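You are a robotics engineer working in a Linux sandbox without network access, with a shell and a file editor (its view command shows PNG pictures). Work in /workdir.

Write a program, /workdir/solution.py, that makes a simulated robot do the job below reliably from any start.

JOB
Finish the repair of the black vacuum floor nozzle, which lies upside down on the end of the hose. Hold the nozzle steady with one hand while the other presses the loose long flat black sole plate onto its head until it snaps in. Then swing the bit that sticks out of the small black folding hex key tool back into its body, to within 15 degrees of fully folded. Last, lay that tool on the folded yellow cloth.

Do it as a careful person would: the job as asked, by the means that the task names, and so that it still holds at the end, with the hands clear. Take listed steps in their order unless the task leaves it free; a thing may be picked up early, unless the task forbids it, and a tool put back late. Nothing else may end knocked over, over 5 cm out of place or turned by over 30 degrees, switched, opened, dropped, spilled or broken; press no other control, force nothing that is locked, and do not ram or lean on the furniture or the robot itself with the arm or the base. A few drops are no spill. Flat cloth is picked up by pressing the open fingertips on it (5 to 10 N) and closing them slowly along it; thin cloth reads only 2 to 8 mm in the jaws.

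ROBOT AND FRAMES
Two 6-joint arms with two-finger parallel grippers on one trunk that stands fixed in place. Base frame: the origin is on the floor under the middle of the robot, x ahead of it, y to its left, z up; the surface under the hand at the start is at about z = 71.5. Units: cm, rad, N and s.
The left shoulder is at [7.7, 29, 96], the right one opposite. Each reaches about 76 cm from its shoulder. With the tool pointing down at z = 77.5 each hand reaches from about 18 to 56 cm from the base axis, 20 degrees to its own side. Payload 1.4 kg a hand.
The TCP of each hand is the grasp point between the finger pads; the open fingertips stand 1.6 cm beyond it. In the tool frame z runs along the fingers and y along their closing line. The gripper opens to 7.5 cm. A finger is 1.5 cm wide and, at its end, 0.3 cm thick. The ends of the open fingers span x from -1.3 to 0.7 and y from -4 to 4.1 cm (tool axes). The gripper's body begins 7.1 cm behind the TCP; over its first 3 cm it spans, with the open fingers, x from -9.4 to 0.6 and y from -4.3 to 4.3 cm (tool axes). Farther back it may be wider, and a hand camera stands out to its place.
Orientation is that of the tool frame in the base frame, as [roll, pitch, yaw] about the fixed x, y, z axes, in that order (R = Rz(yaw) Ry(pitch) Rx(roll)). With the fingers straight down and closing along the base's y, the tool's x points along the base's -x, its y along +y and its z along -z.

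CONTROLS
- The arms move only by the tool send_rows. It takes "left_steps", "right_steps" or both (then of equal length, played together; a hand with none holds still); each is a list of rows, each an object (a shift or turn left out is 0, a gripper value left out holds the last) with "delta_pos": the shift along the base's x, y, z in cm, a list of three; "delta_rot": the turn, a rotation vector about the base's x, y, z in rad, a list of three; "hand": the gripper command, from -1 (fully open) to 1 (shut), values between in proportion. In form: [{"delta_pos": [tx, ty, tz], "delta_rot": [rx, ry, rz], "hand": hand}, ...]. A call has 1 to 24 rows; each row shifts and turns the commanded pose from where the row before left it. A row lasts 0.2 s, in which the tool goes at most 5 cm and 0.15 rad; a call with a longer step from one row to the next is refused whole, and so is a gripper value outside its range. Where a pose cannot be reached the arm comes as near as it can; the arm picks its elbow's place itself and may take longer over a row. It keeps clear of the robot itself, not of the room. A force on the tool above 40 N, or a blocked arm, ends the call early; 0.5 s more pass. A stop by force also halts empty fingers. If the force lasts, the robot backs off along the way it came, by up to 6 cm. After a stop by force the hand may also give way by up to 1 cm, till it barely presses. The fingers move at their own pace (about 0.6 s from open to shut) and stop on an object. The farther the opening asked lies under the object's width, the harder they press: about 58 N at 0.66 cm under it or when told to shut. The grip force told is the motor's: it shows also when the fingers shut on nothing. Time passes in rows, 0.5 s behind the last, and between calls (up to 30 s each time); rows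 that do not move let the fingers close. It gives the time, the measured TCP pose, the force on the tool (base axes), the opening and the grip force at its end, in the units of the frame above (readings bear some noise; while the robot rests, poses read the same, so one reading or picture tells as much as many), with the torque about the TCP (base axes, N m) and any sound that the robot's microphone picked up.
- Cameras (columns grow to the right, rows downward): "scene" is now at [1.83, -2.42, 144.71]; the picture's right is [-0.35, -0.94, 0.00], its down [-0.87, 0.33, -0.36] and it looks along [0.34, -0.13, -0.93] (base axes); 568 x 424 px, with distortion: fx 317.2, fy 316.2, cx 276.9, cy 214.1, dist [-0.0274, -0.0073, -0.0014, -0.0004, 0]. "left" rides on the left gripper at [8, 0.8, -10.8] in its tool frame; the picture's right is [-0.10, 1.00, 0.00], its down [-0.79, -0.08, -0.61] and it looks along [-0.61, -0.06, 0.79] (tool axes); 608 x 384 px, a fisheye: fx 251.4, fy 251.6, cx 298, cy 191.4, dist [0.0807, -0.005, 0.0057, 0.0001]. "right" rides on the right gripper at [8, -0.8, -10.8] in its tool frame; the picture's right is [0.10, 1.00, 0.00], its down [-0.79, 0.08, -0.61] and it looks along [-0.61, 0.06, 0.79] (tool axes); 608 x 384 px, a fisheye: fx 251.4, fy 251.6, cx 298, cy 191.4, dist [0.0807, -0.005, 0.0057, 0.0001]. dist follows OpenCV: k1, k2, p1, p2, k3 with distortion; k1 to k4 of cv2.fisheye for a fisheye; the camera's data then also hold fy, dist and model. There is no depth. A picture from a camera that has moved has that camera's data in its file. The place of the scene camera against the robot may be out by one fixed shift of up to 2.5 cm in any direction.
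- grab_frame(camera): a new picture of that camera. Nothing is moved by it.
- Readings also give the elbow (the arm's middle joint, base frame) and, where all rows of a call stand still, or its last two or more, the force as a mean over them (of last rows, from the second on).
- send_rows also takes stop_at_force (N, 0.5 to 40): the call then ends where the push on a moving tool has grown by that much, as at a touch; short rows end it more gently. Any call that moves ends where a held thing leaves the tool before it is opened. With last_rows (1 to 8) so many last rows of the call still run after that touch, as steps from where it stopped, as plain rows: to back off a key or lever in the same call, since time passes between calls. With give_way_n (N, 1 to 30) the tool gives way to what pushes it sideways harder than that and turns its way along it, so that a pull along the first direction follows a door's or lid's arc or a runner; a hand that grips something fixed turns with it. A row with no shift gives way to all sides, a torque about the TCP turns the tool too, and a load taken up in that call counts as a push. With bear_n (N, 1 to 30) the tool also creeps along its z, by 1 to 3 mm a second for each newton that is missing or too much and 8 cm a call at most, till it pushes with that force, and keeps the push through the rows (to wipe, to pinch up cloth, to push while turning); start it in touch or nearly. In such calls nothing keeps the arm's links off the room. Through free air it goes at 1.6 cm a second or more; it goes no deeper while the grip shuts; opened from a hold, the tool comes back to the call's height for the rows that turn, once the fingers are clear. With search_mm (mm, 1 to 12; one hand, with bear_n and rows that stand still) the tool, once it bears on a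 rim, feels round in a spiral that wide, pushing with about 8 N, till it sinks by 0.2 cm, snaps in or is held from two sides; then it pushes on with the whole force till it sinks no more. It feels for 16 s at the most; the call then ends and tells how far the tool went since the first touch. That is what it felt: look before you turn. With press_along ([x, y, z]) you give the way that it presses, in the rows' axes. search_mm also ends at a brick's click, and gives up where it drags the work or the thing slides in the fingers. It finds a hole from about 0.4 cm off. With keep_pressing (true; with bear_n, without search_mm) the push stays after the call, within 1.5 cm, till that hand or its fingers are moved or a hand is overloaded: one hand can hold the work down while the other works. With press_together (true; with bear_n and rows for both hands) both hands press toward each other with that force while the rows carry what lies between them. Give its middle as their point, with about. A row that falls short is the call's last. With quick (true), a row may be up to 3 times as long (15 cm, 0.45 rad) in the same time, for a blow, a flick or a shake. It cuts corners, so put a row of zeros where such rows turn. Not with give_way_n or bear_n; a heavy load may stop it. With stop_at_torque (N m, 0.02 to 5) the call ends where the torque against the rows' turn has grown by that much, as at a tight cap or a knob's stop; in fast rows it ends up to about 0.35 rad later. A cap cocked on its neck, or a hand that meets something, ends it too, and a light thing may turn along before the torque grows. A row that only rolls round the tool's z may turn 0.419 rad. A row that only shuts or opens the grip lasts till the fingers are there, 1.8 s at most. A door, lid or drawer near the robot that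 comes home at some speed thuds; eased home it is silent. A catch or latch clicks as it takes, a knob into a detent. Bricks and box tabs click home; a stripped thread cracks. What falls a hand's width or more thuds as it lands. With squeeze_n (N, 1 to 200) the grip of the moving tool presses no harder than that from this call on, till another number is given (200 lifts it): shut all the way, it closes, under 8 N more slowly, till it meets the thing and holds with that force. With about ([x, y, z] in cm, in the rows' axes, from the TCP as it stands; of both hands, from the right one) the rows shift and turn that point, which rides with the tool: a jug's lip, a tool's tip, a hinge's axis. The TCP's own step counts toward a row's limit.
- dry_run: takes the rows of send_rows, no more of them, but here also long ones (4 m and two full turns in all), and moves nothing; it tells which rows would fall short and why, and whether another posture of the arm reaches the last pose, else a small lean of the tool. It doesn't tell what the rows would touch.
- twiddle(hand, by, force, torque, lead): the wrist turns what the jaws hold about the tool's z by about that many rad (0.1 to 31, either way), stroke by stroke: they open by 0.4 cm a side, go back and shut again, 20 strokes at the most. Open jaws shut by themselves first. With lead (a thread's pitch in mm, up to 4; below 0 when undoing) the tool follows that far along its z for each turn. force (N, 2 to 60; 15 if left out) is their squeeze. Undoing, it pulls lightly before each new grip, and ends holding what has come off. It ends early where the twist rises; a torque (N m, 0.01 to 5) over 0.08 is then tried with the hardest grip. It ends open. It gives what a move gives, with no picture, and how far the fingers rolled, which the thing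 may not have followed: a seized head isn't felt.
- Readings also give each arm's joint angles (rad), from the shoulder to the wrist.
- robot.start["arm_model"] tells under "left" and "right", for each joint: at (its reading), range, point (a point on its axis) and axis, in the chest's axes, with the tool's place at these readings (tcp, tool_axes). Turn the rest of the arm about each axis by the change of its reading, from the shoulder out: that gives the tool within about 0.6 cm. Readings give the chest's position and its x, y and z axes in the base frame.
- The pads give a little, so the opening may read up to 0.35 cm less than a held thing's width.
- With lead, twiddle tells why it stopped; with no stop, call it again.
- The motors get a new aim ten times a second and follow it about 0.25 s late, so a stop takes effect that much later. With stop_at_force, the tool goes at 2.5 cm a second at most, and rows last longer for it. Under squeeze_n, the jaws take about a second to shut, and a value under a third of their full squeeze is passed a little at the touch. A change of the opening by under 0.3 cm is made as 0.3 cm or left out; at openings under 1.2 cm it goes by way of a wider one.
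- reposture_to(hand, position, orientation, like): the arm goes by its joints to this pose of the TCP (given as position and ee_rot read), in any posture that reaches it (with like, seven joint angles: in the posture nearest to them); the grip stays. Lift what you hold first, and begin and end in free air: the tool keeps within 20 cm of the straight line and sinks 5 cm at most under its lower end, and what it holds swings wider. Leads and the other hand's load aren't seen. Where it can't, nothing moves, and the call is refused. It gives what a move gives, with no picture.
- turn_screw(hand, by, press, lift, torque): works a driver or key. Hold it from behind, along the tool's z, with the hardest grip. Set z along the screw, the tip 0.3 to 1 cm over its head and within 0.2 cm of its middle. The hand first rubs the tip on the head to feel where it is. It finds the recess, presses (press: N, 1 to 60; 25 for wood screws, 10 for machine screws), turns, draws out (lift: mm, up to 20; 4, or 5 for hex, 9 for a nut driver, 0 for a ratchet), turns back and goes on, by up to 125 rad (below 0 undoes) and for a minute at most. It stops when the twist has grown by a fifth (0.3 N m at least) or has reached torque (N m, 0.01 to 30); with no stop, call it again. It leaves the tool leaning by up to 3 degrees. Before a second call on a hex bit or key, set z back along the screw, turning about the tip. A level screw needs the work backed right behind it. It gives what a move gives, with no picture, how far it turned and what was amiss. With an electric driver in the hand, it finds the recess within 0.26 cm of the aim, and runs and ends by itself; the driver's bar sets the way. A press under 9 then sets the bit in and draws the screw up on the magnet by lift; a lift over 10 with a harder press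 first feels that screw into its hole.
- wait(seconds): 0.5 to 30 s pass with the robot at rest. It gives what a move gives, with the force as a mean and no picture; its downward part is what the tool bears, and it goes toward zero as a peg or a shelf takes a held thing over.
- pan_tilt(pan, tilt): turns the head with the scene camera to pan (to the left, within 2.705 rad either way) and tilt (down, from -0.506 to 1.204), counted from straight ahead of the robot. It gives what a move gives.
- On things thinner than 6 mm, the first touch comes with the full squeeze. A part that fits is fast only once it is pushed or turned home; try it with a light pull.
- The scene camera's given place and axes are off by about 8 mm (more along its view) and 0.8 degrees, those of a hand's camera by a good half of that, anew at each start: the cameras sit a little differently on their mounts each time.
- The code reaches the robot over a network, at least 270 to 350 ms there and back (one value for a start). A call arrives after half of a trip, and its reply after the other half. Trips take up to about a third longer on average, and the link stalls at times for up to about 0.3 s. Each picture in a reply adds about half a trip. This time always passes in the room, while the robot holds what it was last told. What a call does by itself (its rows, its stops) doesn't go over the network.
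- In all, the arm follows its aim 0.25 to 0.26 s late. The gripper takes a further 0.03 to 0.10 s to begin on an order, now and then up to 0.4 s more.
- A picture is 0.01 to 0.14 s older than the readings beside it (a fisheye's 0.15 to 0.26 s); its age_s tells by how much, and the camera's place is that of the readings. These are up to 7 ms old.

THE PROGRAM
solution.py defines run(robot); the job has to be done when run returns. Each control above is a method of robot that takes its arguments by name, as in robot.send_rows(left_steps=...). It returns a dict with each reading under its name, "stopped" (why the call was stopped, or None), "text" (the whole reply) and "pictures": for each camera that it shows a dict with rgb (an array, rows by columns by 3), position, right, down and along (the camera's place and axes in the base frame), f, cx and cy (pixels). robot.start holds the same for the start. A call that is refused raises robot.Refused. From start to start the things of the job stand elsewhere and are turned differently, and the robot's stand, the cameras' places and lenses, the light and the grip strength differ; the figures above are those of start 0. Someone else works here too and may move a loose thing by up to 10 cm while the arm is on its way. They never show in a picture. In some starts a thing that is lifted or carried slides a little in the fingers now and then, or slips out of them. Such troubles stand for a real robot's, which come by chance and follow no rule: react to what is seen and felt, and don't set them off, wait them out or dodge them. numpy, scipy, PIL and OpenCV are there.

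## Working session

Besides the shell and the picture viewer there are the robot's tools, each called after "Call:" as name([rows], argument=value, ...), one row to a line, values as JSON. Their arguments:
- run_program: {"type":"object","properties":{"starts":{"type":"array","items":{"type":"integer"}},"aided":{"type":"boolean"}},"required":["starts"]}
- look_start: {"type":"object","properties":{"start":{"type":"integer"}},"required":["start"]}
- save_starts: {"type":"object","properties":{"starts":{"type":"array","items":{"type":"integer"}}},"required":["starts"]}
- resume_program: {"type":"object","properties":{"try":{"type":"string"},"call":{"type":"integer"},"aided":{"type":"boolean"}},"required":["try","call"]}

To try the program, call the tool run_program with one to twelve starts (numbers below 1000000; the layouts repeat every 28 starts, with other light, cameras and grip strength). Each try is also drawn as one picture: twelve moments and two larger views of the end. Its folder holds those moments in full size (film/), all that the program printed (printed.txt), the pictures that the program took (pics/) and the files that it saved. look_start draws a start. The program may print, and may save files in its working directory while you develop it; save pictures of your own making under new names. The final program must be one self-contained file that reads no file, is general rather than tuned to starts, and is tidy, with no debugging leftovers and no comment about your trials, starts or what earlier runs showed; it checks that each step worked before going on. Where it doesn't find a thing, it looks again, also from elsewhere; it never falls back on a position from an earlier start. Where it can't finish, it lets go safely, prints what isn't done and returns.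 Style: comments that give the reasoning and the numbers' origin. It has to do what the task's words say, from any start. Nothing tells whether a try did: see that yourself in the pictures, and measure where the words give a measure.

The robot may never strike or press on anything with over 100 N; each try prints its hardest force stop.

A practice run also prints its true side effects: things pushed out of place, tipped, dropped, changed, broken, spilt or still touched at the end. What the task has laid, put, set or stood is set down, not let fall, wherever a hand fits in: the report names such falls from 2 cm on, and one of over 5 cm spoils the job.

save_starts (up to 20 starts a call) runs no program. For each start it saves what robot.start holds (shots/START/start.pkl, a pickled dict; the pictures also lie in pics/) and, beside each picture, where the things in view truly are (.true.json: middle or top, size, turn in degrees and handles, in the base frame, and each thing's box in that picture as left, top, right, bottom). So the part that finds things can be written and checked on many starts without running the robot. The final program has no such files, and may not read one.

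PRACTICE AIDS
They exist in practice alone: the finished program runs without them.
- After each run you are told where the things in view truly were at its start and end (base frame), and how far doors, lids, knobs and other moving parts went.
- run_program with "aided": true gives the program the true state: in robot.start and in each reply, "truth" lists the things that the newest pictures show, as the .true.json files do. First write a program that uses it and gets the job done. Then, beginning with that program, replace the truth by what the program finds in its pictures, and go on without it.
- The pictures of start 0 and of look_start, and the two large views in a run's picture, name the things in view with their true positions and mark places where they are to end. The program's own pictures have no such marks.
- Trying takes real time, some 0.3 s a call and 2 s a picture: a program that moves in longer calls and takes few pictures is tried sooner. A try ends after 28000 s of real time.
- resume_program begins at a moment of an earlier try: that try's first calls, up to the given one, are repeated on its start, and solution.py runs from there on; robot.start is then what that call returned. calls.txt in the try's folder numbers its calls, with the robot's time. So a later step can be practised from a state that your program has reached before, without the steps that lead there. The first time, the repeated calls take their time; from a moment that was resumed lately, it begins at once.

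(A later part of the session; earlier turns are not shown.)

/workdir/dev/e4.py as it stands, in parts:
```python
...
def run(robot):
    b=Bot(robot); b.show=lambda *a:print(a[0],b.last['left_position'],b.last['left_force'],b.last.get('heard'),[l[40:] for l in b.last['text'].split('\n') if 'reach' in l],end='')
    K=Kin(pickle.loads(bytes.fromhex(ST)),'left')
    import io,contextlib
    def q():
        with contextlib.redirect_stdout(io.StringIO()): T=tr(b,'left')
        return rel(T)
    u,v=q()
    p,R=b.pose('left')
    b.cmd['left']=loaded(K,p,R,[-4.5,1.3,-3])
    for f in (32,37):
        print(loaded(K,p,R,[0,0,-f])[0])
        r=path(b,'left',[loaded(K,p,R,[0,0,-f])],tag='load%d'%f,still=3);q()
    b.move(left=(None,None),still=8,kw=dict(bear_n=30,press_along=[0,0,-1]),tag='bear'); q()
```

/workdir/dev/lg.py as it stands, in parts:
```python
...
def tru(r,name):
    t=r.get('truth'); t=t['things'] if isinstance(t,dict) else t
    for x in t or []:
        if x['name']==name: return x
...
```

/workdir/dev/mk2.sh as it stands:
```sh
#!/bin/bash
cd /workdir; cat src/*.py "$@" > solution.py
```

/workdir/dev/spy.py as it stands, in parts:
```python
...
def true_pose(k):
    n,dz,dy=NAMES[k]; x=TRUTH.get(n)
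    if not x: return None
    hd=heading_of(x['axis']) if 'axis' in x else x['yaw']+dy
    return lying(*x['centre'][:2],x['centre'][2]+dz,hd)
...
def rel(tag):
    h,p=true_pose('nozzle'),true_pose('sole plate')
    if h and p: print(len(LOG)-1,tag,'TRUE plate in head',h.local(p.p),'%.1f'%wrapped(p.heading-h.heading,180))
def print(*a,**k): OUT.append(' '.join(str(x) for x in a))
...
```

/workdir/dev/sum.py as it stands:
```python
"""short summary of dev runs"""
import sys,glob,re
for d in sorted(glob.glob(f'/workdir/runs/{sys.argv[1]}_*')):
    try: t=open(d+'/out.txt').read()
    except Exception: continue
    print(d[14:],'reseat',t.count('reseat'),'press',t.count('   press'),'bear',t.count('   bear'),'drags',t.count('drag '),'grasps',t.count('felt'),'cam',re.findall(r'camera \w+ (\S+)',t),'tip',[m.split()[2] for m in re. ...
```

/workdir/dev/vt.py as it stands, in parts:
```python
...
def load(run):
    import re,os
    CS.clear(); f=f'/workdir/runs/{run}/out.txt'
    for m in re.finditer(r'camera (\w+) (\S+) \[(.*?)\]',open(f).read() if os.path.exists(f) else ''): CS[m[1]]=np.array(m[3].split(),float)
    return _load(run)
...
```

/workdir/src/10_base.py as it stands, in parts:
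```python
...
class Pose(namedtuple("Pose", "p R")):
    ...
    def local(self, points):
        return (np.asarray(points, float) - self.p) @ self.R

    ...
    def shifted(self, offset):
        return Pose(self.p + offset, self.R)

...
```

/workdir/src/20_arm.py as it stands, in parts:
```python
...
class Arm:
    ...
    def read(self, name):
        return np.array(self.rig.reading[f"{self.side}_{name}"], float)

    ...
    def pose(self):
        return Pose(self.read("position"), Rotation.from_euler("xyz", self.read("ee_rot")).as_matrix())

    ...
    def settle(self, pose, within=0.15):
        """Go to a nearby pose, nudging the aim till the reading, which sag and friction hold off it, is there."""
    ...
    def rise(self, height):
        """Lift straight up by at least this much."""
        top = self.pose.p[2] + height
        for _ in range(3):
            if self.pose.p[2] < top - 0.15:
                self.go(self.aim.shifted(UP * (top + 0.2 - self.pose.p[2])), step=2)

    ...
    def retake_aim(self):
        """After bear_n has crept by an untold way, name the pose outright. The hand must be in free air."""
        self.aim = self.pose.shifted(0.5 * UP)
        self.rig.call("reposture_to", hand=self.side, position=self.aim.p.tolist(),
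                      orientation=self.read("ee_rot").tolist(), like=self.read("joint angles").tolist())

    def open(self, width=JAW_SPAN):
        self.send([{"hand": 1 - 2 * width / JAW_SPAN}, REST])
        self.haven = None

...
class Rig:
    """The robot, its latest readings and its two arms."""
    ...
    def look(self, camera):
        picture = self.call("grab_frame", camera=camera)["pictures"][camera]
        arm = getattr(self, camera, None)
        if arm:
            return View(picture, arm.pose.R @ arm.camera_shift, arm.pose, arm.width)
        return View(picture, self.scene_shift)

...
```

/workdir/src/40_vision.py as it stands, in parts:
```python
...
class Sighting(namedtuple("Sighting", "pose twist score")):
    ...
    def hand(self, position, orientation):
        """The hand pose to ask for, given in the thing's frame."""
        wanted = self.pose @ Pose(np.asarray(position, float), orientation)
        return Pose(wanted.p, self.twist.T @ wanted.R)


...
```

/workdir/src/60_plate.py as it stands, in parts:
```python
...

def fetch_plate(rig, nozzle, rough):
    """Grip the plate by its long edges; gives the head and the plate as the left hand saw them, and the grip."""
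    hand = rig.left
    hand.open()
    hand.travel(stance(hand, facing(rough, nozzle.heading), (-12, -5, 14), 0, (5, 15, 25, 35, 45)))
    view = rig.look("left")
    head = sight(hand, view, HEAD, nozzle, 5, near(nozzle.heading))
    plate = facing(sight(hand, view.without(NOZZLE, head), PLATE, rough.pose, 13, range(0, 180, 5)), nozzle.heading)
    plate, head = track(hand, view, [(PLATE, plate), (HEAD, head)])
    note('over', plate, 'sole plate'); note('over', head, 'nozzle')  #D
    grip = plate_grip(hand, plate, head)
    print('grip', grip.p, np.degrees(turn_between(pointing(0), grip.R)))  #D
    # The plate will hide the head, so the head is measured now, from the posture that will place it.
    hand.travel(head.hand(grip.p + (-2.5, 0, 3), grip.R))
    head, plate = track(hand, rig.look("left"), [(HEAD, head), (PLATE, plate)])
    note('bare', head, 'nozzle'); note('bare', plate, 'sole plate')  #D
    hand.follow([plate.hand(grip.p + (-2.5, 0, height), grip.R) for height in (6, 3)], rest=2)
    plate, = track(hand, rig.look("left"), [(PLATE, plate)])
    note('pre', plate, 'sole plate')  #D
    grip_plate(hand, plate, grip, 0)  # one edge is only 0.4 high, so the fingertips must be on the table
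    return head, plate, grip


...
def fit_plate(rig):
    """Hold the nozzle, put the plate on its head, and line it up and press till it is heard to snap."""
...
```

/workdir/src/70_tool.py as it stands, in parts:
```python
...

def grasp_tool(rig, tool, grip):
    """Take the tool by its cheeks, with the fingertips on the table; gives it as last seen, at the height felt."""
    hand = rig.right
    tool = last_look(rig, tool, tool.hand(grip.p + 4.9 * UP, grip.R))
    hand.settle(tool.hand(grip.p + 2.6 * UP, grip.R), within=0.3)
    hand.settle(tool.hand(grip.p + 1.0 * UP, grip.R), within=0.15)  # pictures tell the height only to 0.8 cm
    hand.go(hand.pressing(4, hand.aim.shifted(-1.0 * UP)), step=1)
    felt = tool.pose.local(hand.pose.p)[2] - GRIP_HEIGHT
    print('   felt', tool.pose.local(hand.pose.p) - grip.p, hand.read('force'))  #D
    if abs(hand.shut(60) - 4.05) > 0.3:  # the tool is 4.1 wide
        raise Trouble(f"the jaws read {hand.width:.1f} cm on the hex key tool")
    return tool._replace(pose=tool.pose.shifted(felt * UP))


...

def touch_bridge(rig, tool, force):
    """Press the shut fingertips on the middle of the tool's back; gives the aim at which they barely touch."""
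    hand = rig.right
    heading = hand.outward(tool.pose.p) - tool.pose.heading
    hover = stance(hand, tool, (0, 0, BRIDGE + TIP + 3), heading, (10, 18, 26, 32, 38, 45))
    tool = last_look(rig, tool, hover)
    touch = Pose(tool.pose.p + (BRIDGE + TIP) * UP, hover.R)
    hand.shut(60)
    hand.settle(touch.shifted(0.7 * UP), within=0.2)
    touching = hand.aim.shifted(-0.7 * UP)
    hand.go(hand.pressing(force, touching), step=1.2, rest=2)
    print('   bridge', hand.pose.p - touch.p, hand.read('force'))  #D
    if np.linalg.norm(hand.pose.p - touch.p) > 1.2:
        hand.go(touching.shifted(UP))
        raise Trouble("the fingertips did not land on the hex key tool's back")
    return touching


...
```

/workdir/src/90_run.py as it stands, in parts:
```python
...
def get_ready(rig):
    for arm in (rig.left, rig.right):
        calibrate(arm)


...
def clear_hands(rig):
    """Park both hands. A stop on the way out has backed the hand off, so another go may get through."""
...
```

```bash
cd /workdir; python3 dev/sum.py 041; grep -hE "TRUE plate|reseat" runs/041_*/out.txt | cut -c1-70 | awk '{printf "%s; ", $0} END {print ""}' | sed 's/top TRUE plate in head//g'; grep -B3 -A1 "out of reach" runs/041_start3001/out.txt | cut -c1-200; cat > dev/slips.py <<'E'
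exec(open('/workdir/dev/vt.py').read())
for d in sorted(glob.glob('/workdir/runs/0[3-9]*')):
    run=d.split('/')[-1]
    try: L=load(run)
    except Exception: continue
    for i,(tag,c,k,o) in enumerate(L):
        if 'left the tool' in str(o.get('stopped')):
            side='left' if 'left_steps' in k else 'right'; name='nozzle sole plate' if side=='left' else 'folding hex key tool'
            j=max(n for n in range(i) if L[n][0].startswith('shut') and side+'_steps' in L[n][2])
            after=[t for t in (tru(x[3],name) for x in L[i:i+40] if 'truth' in x[3]) if t]
            print(run,i,tag,'t+%.1f'%(o['t']-L[j][3]['t']),'moved',np.round(np.array(o[side+'_position'])-L[j][3][side+'_position'],1),o.get('heard'),[(t['centre'],t['tilt']) for t in after[:1]])
E
python3 dev/slips.py
```

```text
041_start15 reseat 1 press 1 bear 0 drags 0 grasps 2 cam ['0.6', '0.61'] tip ['0.86'] flat ['14.9'] high 0
041_start20 reseat 0 press 1 bear 0 drags 1 grasps 2 cam ['0.6', '0.61'] tip ['0.57'] flat ['14.8'] high 0
041_start2013 reseat 0 press 1 bear 0 drags 0 grasps 3 cam ['0.62', '0.62'] tip ['0.49'] flat ['15.0'] high 0
041_start25 reseat 0 press 1 bear 0 drags 0 grasps 4 cam ['0.57', '0.59'] tip ['0.18'] flat ['14.5'] high 0
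041_start3001 reseat 0 press 1 bear 0 drags 0 grasps 2 cam ['0.59', '0.62'] tip ['0.55'] flat ['15.1'] high 0
041_start3002 reseat 0 press 1 bear 1 drags 0 grasps 3 cam ['0.6', '0.6'] tip ['-0.11'] flat ['15.6'] high 0
041_start3003 reseat 0 press 1 bear 0 drags 0 grasps 2 cam ['0.59', '0.6'] tip ['0.02'] flat ['14.8'] high 0
041_start3004 reseat 0 press 1 bear 1 drags 0 grasps 2 cam ['0.56', '0.59'] tip ['-0.28'] flat ['13.8'] high 0
73  [ 0.33 -0.22  0.2 ] -1.0;    reseat; 100  [0. 0. 0.] 1.0; 116  [ 0.   0.  -0.1] 1.0; 112  [-0.08  0.06  0.  ] -0.8; 126  [-0.08  0.06 -0.1 ] -0.8; 74  [0. 0. 0.] 1.0; 90  [ 0.   0.  -0.1] 1.0; 76  [0.06 0.08 0.  ] -0.0; 94  [ 0.   0.  -0.1] -0.0; 75  [0. 0. 0.] 1.0; 92  [ 0.06  0.08 -0.1 ] 1.0; 74  [-0.19 -0.11  0.  ] -0.0; 90  [ 0.06  0.08 -0.1 ] -0.0; 67  [-0.03  0.14  0.  ] -0.0; 85  [-0.03  0.14 -0.1 ] 0.5; 70  [-0.02  0.1   0.  ] -0.6; 84  [-0.02  0.1  -0.1 ] -0.6; 
   felt [-0.01  0.52 -0.22] [-1.3  0.   4.6]
175 cloth cloth 0.48 [ 39.  -24.   73.5] 50.0 tw [2.1 3.5 1.1] err [ 0.42 -0.42  0.  ] 5.0
182 setdown TRUE bit 12.8 ([39.6, -24.1, 74.1], 99.0, 6)
laying the tool on the cloth: right hand out of reach, approached as far as the arm can: row 1 (row 1: the arm can't take that pose from this posture; short by 0.0 cm and 0.07 rad)
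195 scene cloth 0.73 [ 39.  -23.   73.5] 50.0 tw [0. 0. 0.] err [-0.35 -1.06  0.  ] 5.0
030_start21 155 rise<carry_tool t+2.0 moved [-0.7 -0.   3.5] None [([51.5, -24.4, 72.6], 1)]
030_start21 263 rise<carry_tool t+2.5 moved [-0.6 -0.1  3.1] None [([50.4, -20.4, 72.6], 1)]
032_start9 172 rise<carry_tool t+2.3 moved [-0.6 -0.3  3. ] None [([51.4, -10.6, 72.6], 179)]
033_start9 138 travel<carry_tool t+5.5 moved [-3.2 -9.   5.3] None [([56.0, -23.2, 72.6], 1)]
036_start1010 50 rise<place_plate t+9.5 moved [-2.6 -2.   3.1] None [([63.9, 9.5, 72.0], 0)]
036_start1010 234 rise<carry_tool t+3.4 moved [-0.8 -0.4  4.9] None [([51.8, -16.9, 72.6], 1)]
040_start26 164 travel<carry_tool t+5.5 moved [-4.  -3.7  5.1] None [([44.8, -18.6, 72.6], 1)]
041_start20 54 rise<place_plate t+11.4 moved [-2.4 -1.8  3.1] None [([60.5, 13.5, 72.0], 0)]
041_start25 123 rise<carry_tool t+4.7 moved [-2.4 -0.4  4.9] None [([58.6, -18.6, 72.6], 1)]
```

```bash
cd /workdir; cat > dev/moved.py <<'E'
exec(open('/workdir/dev/vt.py').read())
n=0
for d in sorted(glob.glob('/workdir/runs/'+(sys.argv[1] if sys.argv[1:] else '0[3-9]*'))):
    run=d.split('/')[-1]
    try: L=load(run)
    except Exception: continue
    if 'truth' not in L[0][3] or L[0][3]['t']>0: continue
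    n+=1; last={}; touched={'left':-9,'right':-9}
    for i,(tag,c,k,o) in enumerate(L):
        t=o.get('truth'); t=(t['things'] if isinstance(t,dict) else t) or []
        if tag.startswith(('grip_plate','fetch_plate','shut<fetch')) and 'left_steps' in k and o['left_position'][2]<74.5: touched['left']=i
        if tag.startswith(('grasp_tool','touch_bridge','shut<grasp')): touched['right']=i
        for x in t:
            nm=x['name']
            if 'moves' in x or nm in('grit crumb','plastic chip'): continue
            if nm in last:
                j,p=last[nm]; dd=np.linalg.norm(np.subtract(p,x['centre']))
                if dd>1.5 and not (nm=='nozzle sole plate' and touched['left']>0) and not (nm=='folding hex key tool' and touched['right']>0): print(run,nm,j,i,tag,p,x['centre'])
            last[nm]=(i,x['centre'])
print(n)
E
python3 dev/moved.py | cut -c1-170 | head -30
```

```text
030_start21 grit crumb by the sockets 159 159 travel<park [48.3, -53.2, 71.8] [49.6, -51.3, 71.8]
030_start21 grit crumb by the sockets 159 159 travel<park [49.6, -51.3, 71.8] [51.0, -49.6, 71.7]
030_start21 grit crumb by the sockets 159 159 travel<park [51.0, -49.6, 71.7] [52.2, -48.4, 71.8]
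030_start21 grit crumb by the sockets 159 159 travel<park [52.2, -48.4, 71.8] [54.4, -46.5, 71.7]
030_start21 grit crumb by the sockets 159 160 survey<fold_bit [54.4, -46.5, 71.7] [48.3, -53.2, 71.8]
030_start21 grit crumb by the sockets 160 160 survey<fold_bit [48.3, -53.2, 71.8] [49.6, -51.3, 71.8]
030_start21 grit crumb by the sockets 160 160 survey<fold_bit [49.6, -51.3, 71.8] [51.0, -49.6, 71.7]
030_start21 grit crumb by the sockets 160 160 survey<fold_bit [51.0, -49.6, 71.7] [52.2, -48.4, 71.8]
030_start21 grit crumb by the sockets 160 160 survey<fold_bit [52.2, -48.4, 71.8] [54.4, -46.5, 71.7]
030_start21 grit crumb by the sockets 160 161 survey<fold_bit [54.4, -46.5, 71.7] [48.3, -53.2, 71.8]
030_start21 grit crumb by the sockets 161 161 survey<fold_bit [48.3, -53.2, 71.8] [49.6, -51.3, 71.8]
030_start21 grit crumb by the sockets 161 161 survey<fold_bit [49.6, -51.3, 71.8] [51.0, -49.6, 71.7]
030_start21 grit crumb by the sockets 161 161 survey<fold_bit [51.0, -49.6, 71.7] [52.2, -48.4, 71.8]
030_start21 grit crumb by the sockets 161 161 survey<fold_bit [52.2, -48.4, 71.8] [54.4, -46.5, 71.7]
030_start21 grit crumb by the sockets 161 162 open<look_at_tool [54.4, -46.5, 71.7] [48.3, -53.2, 71.8]
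030_start21 grit crumb by the sockets 162 162 open<look_at_tool [48.3, -53.2, 71.8] [49.6, -51.3, 71.8]
030_start21 grit crumb by the sockets 162 162 open<look_at_tool [49.6, -51.3, 71.8] [51.0, -49.6, 71.7]
030_start21 grit crumb by the sockets 162 162 open<look_at_tool [51.0, -49.6, 71.7] [52.2, -48.4, 71.8]
030_start21 grit crumb by the sockets 162 162 open<look_at_tool [52.2, -48.4, 71.8] [54.4, -46.5, 71.7]
030_start21 grit crumb by the sockets 162 163 may_follow<reaches [54.4, -46.5, 71.7] [48.3, -53.2, 71.8]
030_start21 grit crumb by the sockets 163 163 may_follow<reaches [48.3, -53.2, 71.8] [49.6, -51.3, 71.8]
030_start21 grit crumb by the sockets 163 163 may_follow<reaches [49.6, -51.3, 71.8] [51.0, -49.6, 71.7]
030_start21 grit crumb by the sockets 163 163 may_follow<reaches [51.0, -49.6, 71.7] [52.2, -48.4, 71.8]
030_start21 grit crumb by the sockets 163 163 may_follow<reaches [52.2, -48.4, 71.8] [54.4, -46.5, 71.7]
030_start21 grit crumb by the sockets 245 245 travel<park [54.4, -46.5, 71.7] [56.2, -45.2, 71.8]
030_start21 grit crumb by the sockets 245 246 survey<lay_tool [56.2, -45.2, 71.8] [54.4, -46.5, 71.7]
030_start21 grit crumb by the sockets 246 246 survey<lay_tool [54.4, -46.5, 71.7] [56.2, -45.2, 71.8]
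030_start21 grit crumb by the sockets 246 247 survey<lay_tool [56.2, -45.2, 71.8] [54.4, -46.5, 71.7]
030_start21 grit crumb by the sockets 247 247 survey<lay_tool [54.4, -46.5, 71.7] [56.2, -45.2, 71.8]
030_start21 grit crumb by the sockets 247 248 survey<lay_tool [56.2, -45.2, 71.8] [54.4, -46.5, 71.7]Traceback (most recent call last):
  File "/workdir/dev/moved.py", line 18, in <module>
    if dd>1.5 and not (nm=='nozzle sole plate' and touched['left']>0) and not (nm=='folding hex key tool' and touched['right']>0): print(run,nm,j,i,tag,p,x['centre'])
                                                                                                                                   ~~~~~^^^^^^^^^^^^^^^^^^^^^^^^^^^^^^
BrokenPipeError: [Errno 32] Broken pipe
```

```bash
cd /workdir; sed -i "s/nm in('grit crumb','plastic chip')/'crumb' in nm or 'chip' in nm or [y['name'] for y in t].count(nm)>1/" dev/moved.py; python3 dev/moved.py | cut -c1-170 | tail -22
```

```text
032_start9 vacuum floor nozzle 253 254 fold_on_table<fold_bit [45.3, 2.2, 73.5] [44.6, 4.4, 73.5]
032_start9 vacuum hose handle 253 254 fold_on_table<fold_bit [30.8, -9.4, 73.4] [30.9, -7.9, 73.4]
032_start9 vacuum floor nozzle 329 330 fold_on_table<fold_bit [44.6, 4.4, 73.5] [43.4, 6.0, 73.5]
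033_start6 vacuum floor nozzle 18 19 shut<hold_nozzle [48.8, -1.5, 73.5] [48.3, 0.1, 73.5]
033_start6 vacuum floor nozzle 171 172 fold_on_table<fold_bit [48.4, 0.2, 73.5] [50.2, -2.4, 73.5]
033_start6 vacuum hose handle 171 172 fold_on_table<fold_bit [34.2, -11.7, 73.5] [35.2, -13.2, 73.4]
47
```

```bash
cd /workdir; grep -E "camera| held | bare nozzle" runs/041_start3003/out.txt runs/041_start3002/out.txt | cut -c1-150; cat > dev/r4.py <<'E'

DROP=5.2
def dev_run(robot):
    rig=Rig(robot); hand=rig.left
    rig.right.haven=rig.right.aim
    h,p=true_pose('nozzle'),true_pose('sole plate')
    off=h.local(p.p); print('start',off)
    hand.retake_aim()
    hand.settle(hand.pose.shifted(h.R@((-off[0])*0.5,DROP-off[1],1.2-off[2])),within=0.2)
    rig.look('left'); rel('before')
    hand.open(7.0); hand.rise(4)
    rig.look('left'); rel('dropped'); print(TRUTH['nozzle sole plate'])
    clear_hands(rig); get_ready(rig)
    for k in range(3):
        try: fit_plate(rig); print('Done'); break
        except Trouble as t: print('snapping',t); rel('now'); print(TRUTH['nozzle sole plate'])
        clear_hands(rig)
E
dev/mk2.sh dev/spy.py dev/r4.py
```

```text
runs/041_start3003/out.txt:camera left 0.59 [0.62 0.75 0.32]
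runs/041_start3003/out.txt:camera right 0.6 [-0.02  0.17 -0.1 ]
runs/041_start3003/out.txt:38 bare nozzle 0.72 [53.88  6.62 73.01] -56.9 tw [ 3.9 -4.6 -0.2] err [ 0.09  0.16 -1.09] -0.9
runs/041_start3003/out.txt:55 held sole plate 0.68 [58.8  13.43 73.33] -57.4 tw [ 3.1 -3.6 -0.1] err [ 0.45 -0.18 -0.97] -1.4
runs/041_start3002/out.txt:camera left 0.6 [ 0.58  0.42 -0.32]
runs/041_start3002/out.txt:camera right 0.6 [ 0.2  -0.16 -0.62]
runs/041_start3002/out.txt:38 bare nozzle 0.75 [57.06  3.34 74.36] -56.7 tw [1.3 0.7 0.9] err [ 0.25 -0.09  0.26] -1.5
runs/041_start3002/out.txt:58 held sole plate 0.85 [64.24  9.18 75.02] -56.0 tw [-1.6  0.3  0.9] err [ 0.56 -0.11  0.32] -1.0
```

```bash
cd /workdir && ls && ls src dev && cat dev/final.sh && cat dev/mk2.sh && cat dev/r4.py && wc -l src/*
```

```text
__pycache__
dev
pics
runs
shots
solution.py
src
start0
tab.py
view
dev:
c1.py
calib.py
calib2.py
calls.py
e1.py
e2.py
e3.py
e4.py
e5.py
e6.py
e7.py
e8.py
ed.py
final.sh
fing.py
fmodel.py
g1.py
ident.py
lg.py
lib.py
mk.sh
mk2.sh
mont.py
moved.py
moves.py
p1.py
r1.py
r2.py
r3.py
r4.py
reach.py
roommap.py
scn.py
scn2.py
show.py
slips.py
spy.py
st0.py
sum.py
sv.py
tooltop.py
vt.py

src:
10_base.py
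20_arm.py
30_shapes.py
40_vision.py
50_find.py
60_plate.py
70_tool.py
80_cloth.py
90_run.py
#!/bin/bash
cd /workdir; cat src/*.py | grep -v '#D$' > solution.py; python3 -c "import ast;ast.parse(open('solution.py').read())"; wc -l solution.py
#!/bin/bash
cd /workdir; cat src/*.py "$@" > solution.py

DROP=5.2
def dev_run(robot):
    rig=Rig(robot); hand=rig.left
    rig.right.haven=rig.right.aim
    h,p=true_pose('nozzle'),true_pose('sole plate')
    off=h.local(p.p); print('start',off)
    hand.retake_aim()
    hand.settle(hand.pose.shifted(h.R@((-off[0])*0.5,DROP-off[1],1.2-off[2])),within=0.2)
    rig.look('left'); rel('before')
    hand.open(7.0); hand.rise(4)
    rig.look('left'); rel('dropped'); print(TRUTH['nozzle sole plate'])
    clear_hands(rig); get_ready(rig)
    for k in range(3):
        try: fit_plate(rig); print('Done'); break
        except Trouble as t: print('snapping',t); rel('now'); print(TRUTH['nozzle sole plate'])
        clear_hands(rig)
   87 src/10_base.py
  207 src/20_arm.py
   61 src/30_shapes.py
  304 src/40_vision.py
  111 src/50_find.py
  191 src/60_plate.py
  209 src/70_tool.py
   42 src/80_cloth.py
   42 src/90_run.py
 1254 total
```

```bash
cd /workdir && cat src/10_base.py src/20_arm.py src/30_shapes.py
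```

```text
"""Snap the sole plate onto the nozzle, fold the hex key tool, lay it on the cloth.

Lengths are in cm, forces in N, named angles (heading, tilt, lean) in degrees.
"""
import copy
from collections import Counter, namedtuple
from contextlib import suppress

import cv2
import numpy as np
from scipy.spatial.transform import Rotation

TABLE = 71.5  # height of the work top, from the task; contacts are found by touch
WORKPLACE = ((48, 0), 40)  # middle and radius of all that the hands can get at
RIGHT_SIDE = ((46, -18), 30)  # the same for the right hand alone
UP = np.array([0.0, 0.0, 1.0])


class Trouble(Exception):
    """A step did not turn out as it should; the text says what was seen or felt."""


class Undone(Trouble):
    """The result of the step before has not lasted."""


# ---------------------------------------------------------------- geometry

def turn(vector):
    """Rotation matrix of a rotation vector (rad)."""
    return Rotation.from_rotvec(vector).as_matrix()


def turn_between(start, end):
    """Rotation vector (rad, base axes) that takes one orientation to another."""
    return Rotation.from_matrix(end @ start.T).as_rotvec()


def yawed(heading):
    return turn(np.radians(heading) * UP)


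def heading_of(vector):
    return np.degrees(np.arctan2(vector[1], vector[0]))


def wrapped(angle, period=360.0):
    return (angle + period / 2) % period - period / 2


def pointing(heading, tilt=0.0, lean=0.0):
    """Hand orientation: fingers down, then tilted toward the heading and leant to its left.

    The jaws close across the heading. The camera rides behind the fingers, and
    the gripper's body stands out ahead of them.
    """
    return (yawed(heading) @ turn([np.radians(lean), 0, 0]) @ turn([0, -np.radians(tilt), 0])
            @ np.diag([-1.0, 1.0, -1.0]))


class Pose(namedtuple("Pose", "p R")):
    """A place and an orientation; a @ b is b, given in a's frame, in the outer frame."""

    def __matmul__(self, other):
        return Pose(self.at(other.p), self.R @ other.R)

    def at(self, points):
        return np.asarray(points, float) @ self.R.T + self.p

    def local(self, points):
        return (np.asarray(points, float) - self.p) @ self.R

    def inverse(self):
        return Pose(-self.p @ self.R, self.R.T)

    def shifted(self, offset):
        return Pose(self.p + offset, self.R)

    @property
    def heading(self):
        return heading_of(self.R[:, 0])


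def lying(x, y, z, heading):
    return Pose(np.array([x, y, z], float), yawed(heading))


# ---------------------------------------------------------------- arms

JOINTS = [0, 1, 3, 4, 5, 6]  # the third of the seven readings is a fixed dummy
STIFFNESS = np.array([80.0, 80.0, 80.0, 10.0, 10.0, 10.0])  # N m/rad: motor torque over joint lag
JAW_SPAN = 7.5
RELEASE = 6.3  # an opening that frees any of the things; over the nozzle's head, a wider one would brush a wheel
MAX_ROWS = 24
MAX_LEAD = 2.0  # more than the joints' sag and friction need; at 2 to 6 N/cm it keeps a blocked hand gentle
REST = {"delta_pos": [0, 0, 0]}


def row_between(start, end, count=1):
    """The row that, played count times, leads from one pose to the other."""
    return {"delta_pos": ((end.p - start.p) / count).tolist(),
            "delta_rot": (turn_between(start.R, end.R) / count).tolist()}


class Arm:
    """One arm. Rows shift the commanded pose ("aim"), which the soft joints trail."""

    def __init__(self, rig, side):
        self.rig, self.side = rig, side
        model = rig.reading["arm_model"][side]
        chest = np.array(rig.reading["chest position"])
        self.home = np.array(model["at"])[JOINTS]
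        self.limits = np.array(model["range"])[JOINTS]
        self.points = np.array(model["point"])[JOINTS] + chest
        axes = np.array(model["axis"])[JOINTS]
        self.axes = axes / np.linalg.norm(axes, axis=1, keepdims=True)
        self.tool = Pose(np.array(model["tcp"]) + chest,
                         Rotation.from_matrix(np.array(model["tool_axes"]).T).as_matrix())
        self.aim = self.pose
        self.twist = np.eye(3)  # how the hand was last seen to be turned from its reading
        self.camera_shift = np.zeros(3)  # in the tool frame: where its camera truly sits against the given place
        self.haven = None  # while the jaws are shut: an aim at which what they hold rests on its support

    def read(self, name):
        return np.array(self.rig.reading[f"{self.side}_{name}"], float)

    @property
    def pose(self):
        return Pose(self.read("position"), Rotation.from_euler("xyz", self.read("ee_rot")).as_matrix())

    @property
    def width(self):
        return float(self.read("width"))

    @property
    def joints(self):
        return self.read("joint angles")[JOINTS]

    def outward(self, point):
        """Heading from the shoulder's upright axis to a point."""
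        return heading_of(point - self.points[0])

    def forward(self, joints):
        """Tool pose at these joint angles, and its Jacobian (m and rad per rad)."""
        frame = Pose(np.zeros(3), np.eye(3))
        points, axes = [], []
        for point, axis, change in zip(self.points, self.axes, joints - self.home):
            points.append(frame.at(point))
            axes.append(frame.R @ axis)
            R = turn(axis * change)
            frame = frame @ Pose(point - R @ point, R)
        pose = frame @ self.tool
        return pose, np.vstack([np.cross(axes, (pose.p - points) / 100).T, np.transpose(axes)])

    def solve(self, pose, joints=None):
        """Joint angles for a pose (damped least squares), or None if it is out of reach."""
        joints = self.home.copy() if joints is None else joints
        weight = np.array([100, 100, 100, 20, 20, 20.0])  # 1 rad counts as 20 cm, the hand's length
        for _ in range(60):
            now, jacobian = self.forward(joints)
            error = np.r_[pose.p - now.p, 20 * turn_between(now.R, pose.R)]
            if np.linalg.norm(error) < 0.02:
                return joints
            J = jacobian * weight[:, None]
            step = J.T @ np.linalg.solve(J @ J.T + np.eye(6), error)
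            joints = np.clip(joints + step * min(1, 0.4 / np.abs(step).max()), *self.limits.T)
        return None

    def reaches(self, *poses):
        """True with room to spare (1.5 cm farther out, 0.05 rad inside each joint's range) and clear of the robot."""
        way = [self.aim]
        for pose in poses:
            joints = self.solve(pose.shifted(1.5 * yawed(self.outward(pose.p))[:, 0]))
            if joints is None or np.abs(joints[:, None] - self.limits).min() < 0.05 or self.solve(pose) is None:
                return False
            way += self.route(way[-1], pose, MAX_ROWS // len(poses))
        return self.may_follow(way[1:])

    def may_follow(self, poses):
        rows = [row_between(*pair) for pair in zip([self.aim] + poses, poses)]
        return "every row is in reach" in self.rig.call("dry_run", **{f"{self.side}_steps": rows})["text"]

    def route(self, start, end, count=None):
        """Poses from start to end, even in the joints so that each is in reach, and never below both."""
        first, last = self.solve(start, self.joints), self.solve(end)
        if last is None:
            raise Trouble(f"the {self.side} hand cannot reach {np.round(end.p)}")
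        first = self.joints if first is None else first
        count = count or int(np.abs(last - first).max() / 0.1) + 1
        way = [self.forward(first + (last - first) * k / count)[0] for k in range(1, count)]
        return [via.shifted(UP * max(0, min(start.p[2], end.p[2]) - via.p[2])) for via in way] + [end]

    def send(self, rows, **options):
        """Play rows; a stop, or a row that falls short, leaves the aim where the hand is."""
        for first in range(0, len(rows), MAX_ROWS):
            part = rows[first:first + MAX_ROWS]
            reply = self.rig.call("send_rows", **{f"{self.side}_steps": part}, **options)
            for row in part:
                self.aim = Pose(self.aim.p + row.get("delta_pos", 0),
                                turn(row.get("delta_rot", np.zeros(3))) @ self.aim.R)
            short = [line for line in reply["text"].splitlines() if "out of reach" in line]
            if reply["stopped"] or short:
                self.aim = self.pose
                raise Trouble(reply["stopped"] or short[0])

    def follow(self, poses, step=3.5, rest=1, **options):
        """Move the aim through these poses in straight lines, then rest for some rows."""
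        rows = []
        for start, end in zip([self.aim] + poses, poses):
            count = int(max(np.linalg.norm(end.p - start.p) / step,
                            np.linalg.norm(turn_between(start.R, end.R)) / 0.13)) + 1
            rows += [row_between(start, end, count)] * count
        self.send(rows + [REST] * rest, **options)

    def go(self, pose, **options):
        self.follow([pose], **options)

    def travel(self, pose, rest=2):
        """A long move through free air. The rest lets the fisheye's picture, 0.26 s old at most, catch up."""
        self.follow(self.route(self.aim, pose), rest=rest)

    def settle(self, pose, within=0.15):
        """Go to a nearby pose, nudging the aim till the reading, which sag and friction hold off it, is there."""
        for _ in range(7):
            shift, rotation = pose.p - self.pose.p, turn_between(self.pose.R, pose.R)
            if np.linalg.norm(shift) < within and np.linalg.norm(rotation) < within / 15:
                return
            lead = self.aim.p + shift - pose.p
            lead *= min(1, MAX_LEAD / (np.linalg.norm(lead) + 1e-9))
            self.go(Pose(pose.p + lead, turn(rotation) @ self.aim.R), step=2)
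        if np.linalg.norm(pose.p - self.pose.p) > within + 0.5:
            raise Trouble(f"the {self.side} hand is held {np.linalg.norm(pose.p - self.pose.p):.1f} cm off its goal")

    def rise(self, height):
        """Lift straight up by at least this much."""
        top = self.pose.p[2] + height
        for _ in range(3):
            if self.pose.p[2] < top - 0.15:
                self.go(self.aim.shifted(UP * (top + 0.2 - self.pose.p[2])), step=2)

    def pressing(self, force, aim):
        """The aim that adds a straight downward push to a given one. Aiming lower alone would push outward too."""
        joints = self.solve(aim, self.joints)
        if joints is not None:
            return self.forward(joints - force * self.forward(joints)[1][2] / STIFFNESS)[0]
        raise Trouble(f"the {self.side} hand is at the end of its reach")

    def retake_aim(self):
        """After bear_n has crept by an untold way, name the pose outright. The hand must be in free air."""
        self.aim = self.pose.shifted(0.5 * UP)
        self.rig.call("reposture_to", hand=self.side, position=self.aim.p.tolist(),
                      orientation=self.read("ee_rot").tolist(), like=self.read("joint angles").tolist())

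    def open(self, width=JAW_SPAN):
        self.send([{"hand": 1 - 2 * width / JAW_SPAN}, REST])
        self.haven = None

    def shut(self, squeeze):
        self.haven = self.aim
        self.send([{"hand": 1}] + [REST] * 5, squeeze_n=squeeze)
        return self.width


class Rig:
    """The robot, its latest readings and its two arms."""

    def __init__(self, robot):
        self.robot, self.reading = robot, dict(robot.start)
        self.left, self.right = Arm(self, "left"), Arm(self, "right")
        self.sounds = ""  # all that the microphone has picked up
        self.misses = Counter()  # for each thing: how often a hand has not found it where it was said to be
        self.scene_shift = np.zeros(3)  # brings the scene camera into agreement with the right hand's

    def call(self, control, **arguments):
        try:
            reply = getattr(self.robot, control)(**arguments)
        except self.robot.Refused as refusal:
            raise Trouble(f"{control} was refused: {refusal}") from refusal
        self.reading.update(reply)
        self.sounds += str(reply.get("heard") or "")
        return reply

    def look(self, camera):
        picture = self.call("grab_frame", camera=camera)["pictures"][camera]
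        arm = getattr(self, camera, None)
        if arm:
            return View(picture, arm.pose.R @ arm.camera_shift, arm.pose, arm.width)
        return View(picture, self.scene_shift)

    def scan(self, pan, tilt):
        self.call("pan_tilt", pan=pan, tilt=tilt)
        return self.look("scene")


# ---------------------------------------------------------------- shapes
# Each thing is a list of convex parts, given by their corners and measured from
# pictures and grip readings. Its frame has x along its length and z up.

def slab(length, width, z, corner=0.0, middle=(0.0, 0.0)):
    """The corners of a level rectangle, rounded by the given radius."""
    arc = np.radians([0, 45, 90] if corner else [45])
    quarter = [length / 2 - corner, width / 2 - corner] + corner * np.c_[np.cos(arc), np.sin(arc)]
    ring = np.vstack([quarter * signs for signs in ((1, 1), (1, -1), (-1, 1), (-1, -1))]) + middle
    return np.c_[ring, np.full(len(ring), z)]


def rod(start, end, radius):
    """The corners of a level cylinder."""
    across = yawed(heading_of(np.subtract(end, start)))[:, 1]
    angles = np.linspace(0, 2 * np.pi, 16, endpoint=False)[:, None]
    ring = radius * (np.cos(angles) * across + np.sin(angles) * UP)
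    return np.vstack([ring + start, ring + end])


# height: of the frame's origin over the table; level: the height at which its footprint shows best.
Shape = namedtuple("Shape", "name parts height level")

# The nozzle's origin is the middle of the face that takes the plate; the neck leaves toward -y.
NOZZLE = Shape("nozzle", [
    np.vstack([slab(26.2, 6.0, -2.0, 0.3), slab(27.0, 7.36, 0.05, 0.83), slab(25.0, 6.65, 0.35)]),  # head
    np.vstack([slab(7.75, 2.85, z, middle=(0, -5.55)) for z in (-1.6, 1.55)]),  # wheel block
    rod((4.0, -5.8, 0.3), (5.0, -5.8, 0.3), 1.53), rod((-4.0, -5.8, 0.3), (-5.0, -5.8, 0.3), 1.53),
    rod((0, -7.0, -0.6), (0, -11.3, -0.6), 1.95), rod((0, -11.3, -0.6), (-1.5, -16.0, -0.6), 1.95)], 2.6, 2.0)

HEAD = NOZZLE._replace(parts=NOZZLE.parts[:4])  # what shows of it while the other hand holds the neck

# The plate's origin is the middle of its underside, so that it is home at the nozzle's origin.
PLATE = Shape("sole plate", [np.array([(x, y, z) for x in (-13.12, 13.12) for y, z in (
    (-2.75, 0), (-2.78, 0.93), (2.4, 0.88), (2.73, 0.41), (2.75, 0))])], 0.0, 0.6)
HOLE, STRIPS = np.array([-11.75, -0.17]), np.array([-0.1, 1.25])  # marks on its top: a screw hole, the red strips' middle
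COVERED_HEAD = HEAD._replace(parts=HEAD.parts + PLATE.parts)

# The hex key tool: two cheeks, tallest in the middle, and the folded keys between; the bit leaves toward +x.
CHEEK = np.array([(x, y, z) for x, half in ((-4.02, 0.75), (-1.4, 1.02), (1.4, 1.02), (4.02, 0.75))
                  for y in (1.45, 1.95) for z in (-half, half)])
TOOL = Shape("hex key tool", [CHEEK, CHEEK * (1, -1, 1),
                              np.vstack([slab(7.4, 3.0, z) for z in (-0.25, 0.25)])], 1.1, 1.3)

CLOTH = Shape("cloth", [slab(15.0, 15.0, 0.0)], 2.0, 2.0)

# The fully open fingers in the tool frame, as far as their outline shows: the pad, and the wedge behind it.
FINGER = np.array([(x, JAW_SPAN / 2 + y, z) for z, back, front, thick in (
    (1.6, -0.1, 0.4, 0.05), (0.3, -1.46, 0.4, 0.43), (-4.5, -4.43, 0.63, 2.09))
    for x, y in ((back, 0), (front, 0), (front, thick))])
FINGERS = Shape("fingers", [part * (1, side, 1) for side in (1, -1) for part in (FINGER[:6], FINGER[3:])], 0.0, 0.0)


def gripper_parts(width):
    """The two fingers and the body, in the tool frame, a little oversize."""
    finger = np.array([(x, width / 2 + y, z) for z, xs, ys in ((1.9, (-0.7, 0.7), (-0.3, 0.5)),
                                                               (-5.5, (-5.0, 0.7), (-0.3, 3.6)))
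                       for x in xs for y in ys])
    return [finger, finger * (1, -1, 1), np.vstack([slab(10.2, 9.4, z, middle=(-4.3, 0)) for z in (-6.9, -12)])]
```

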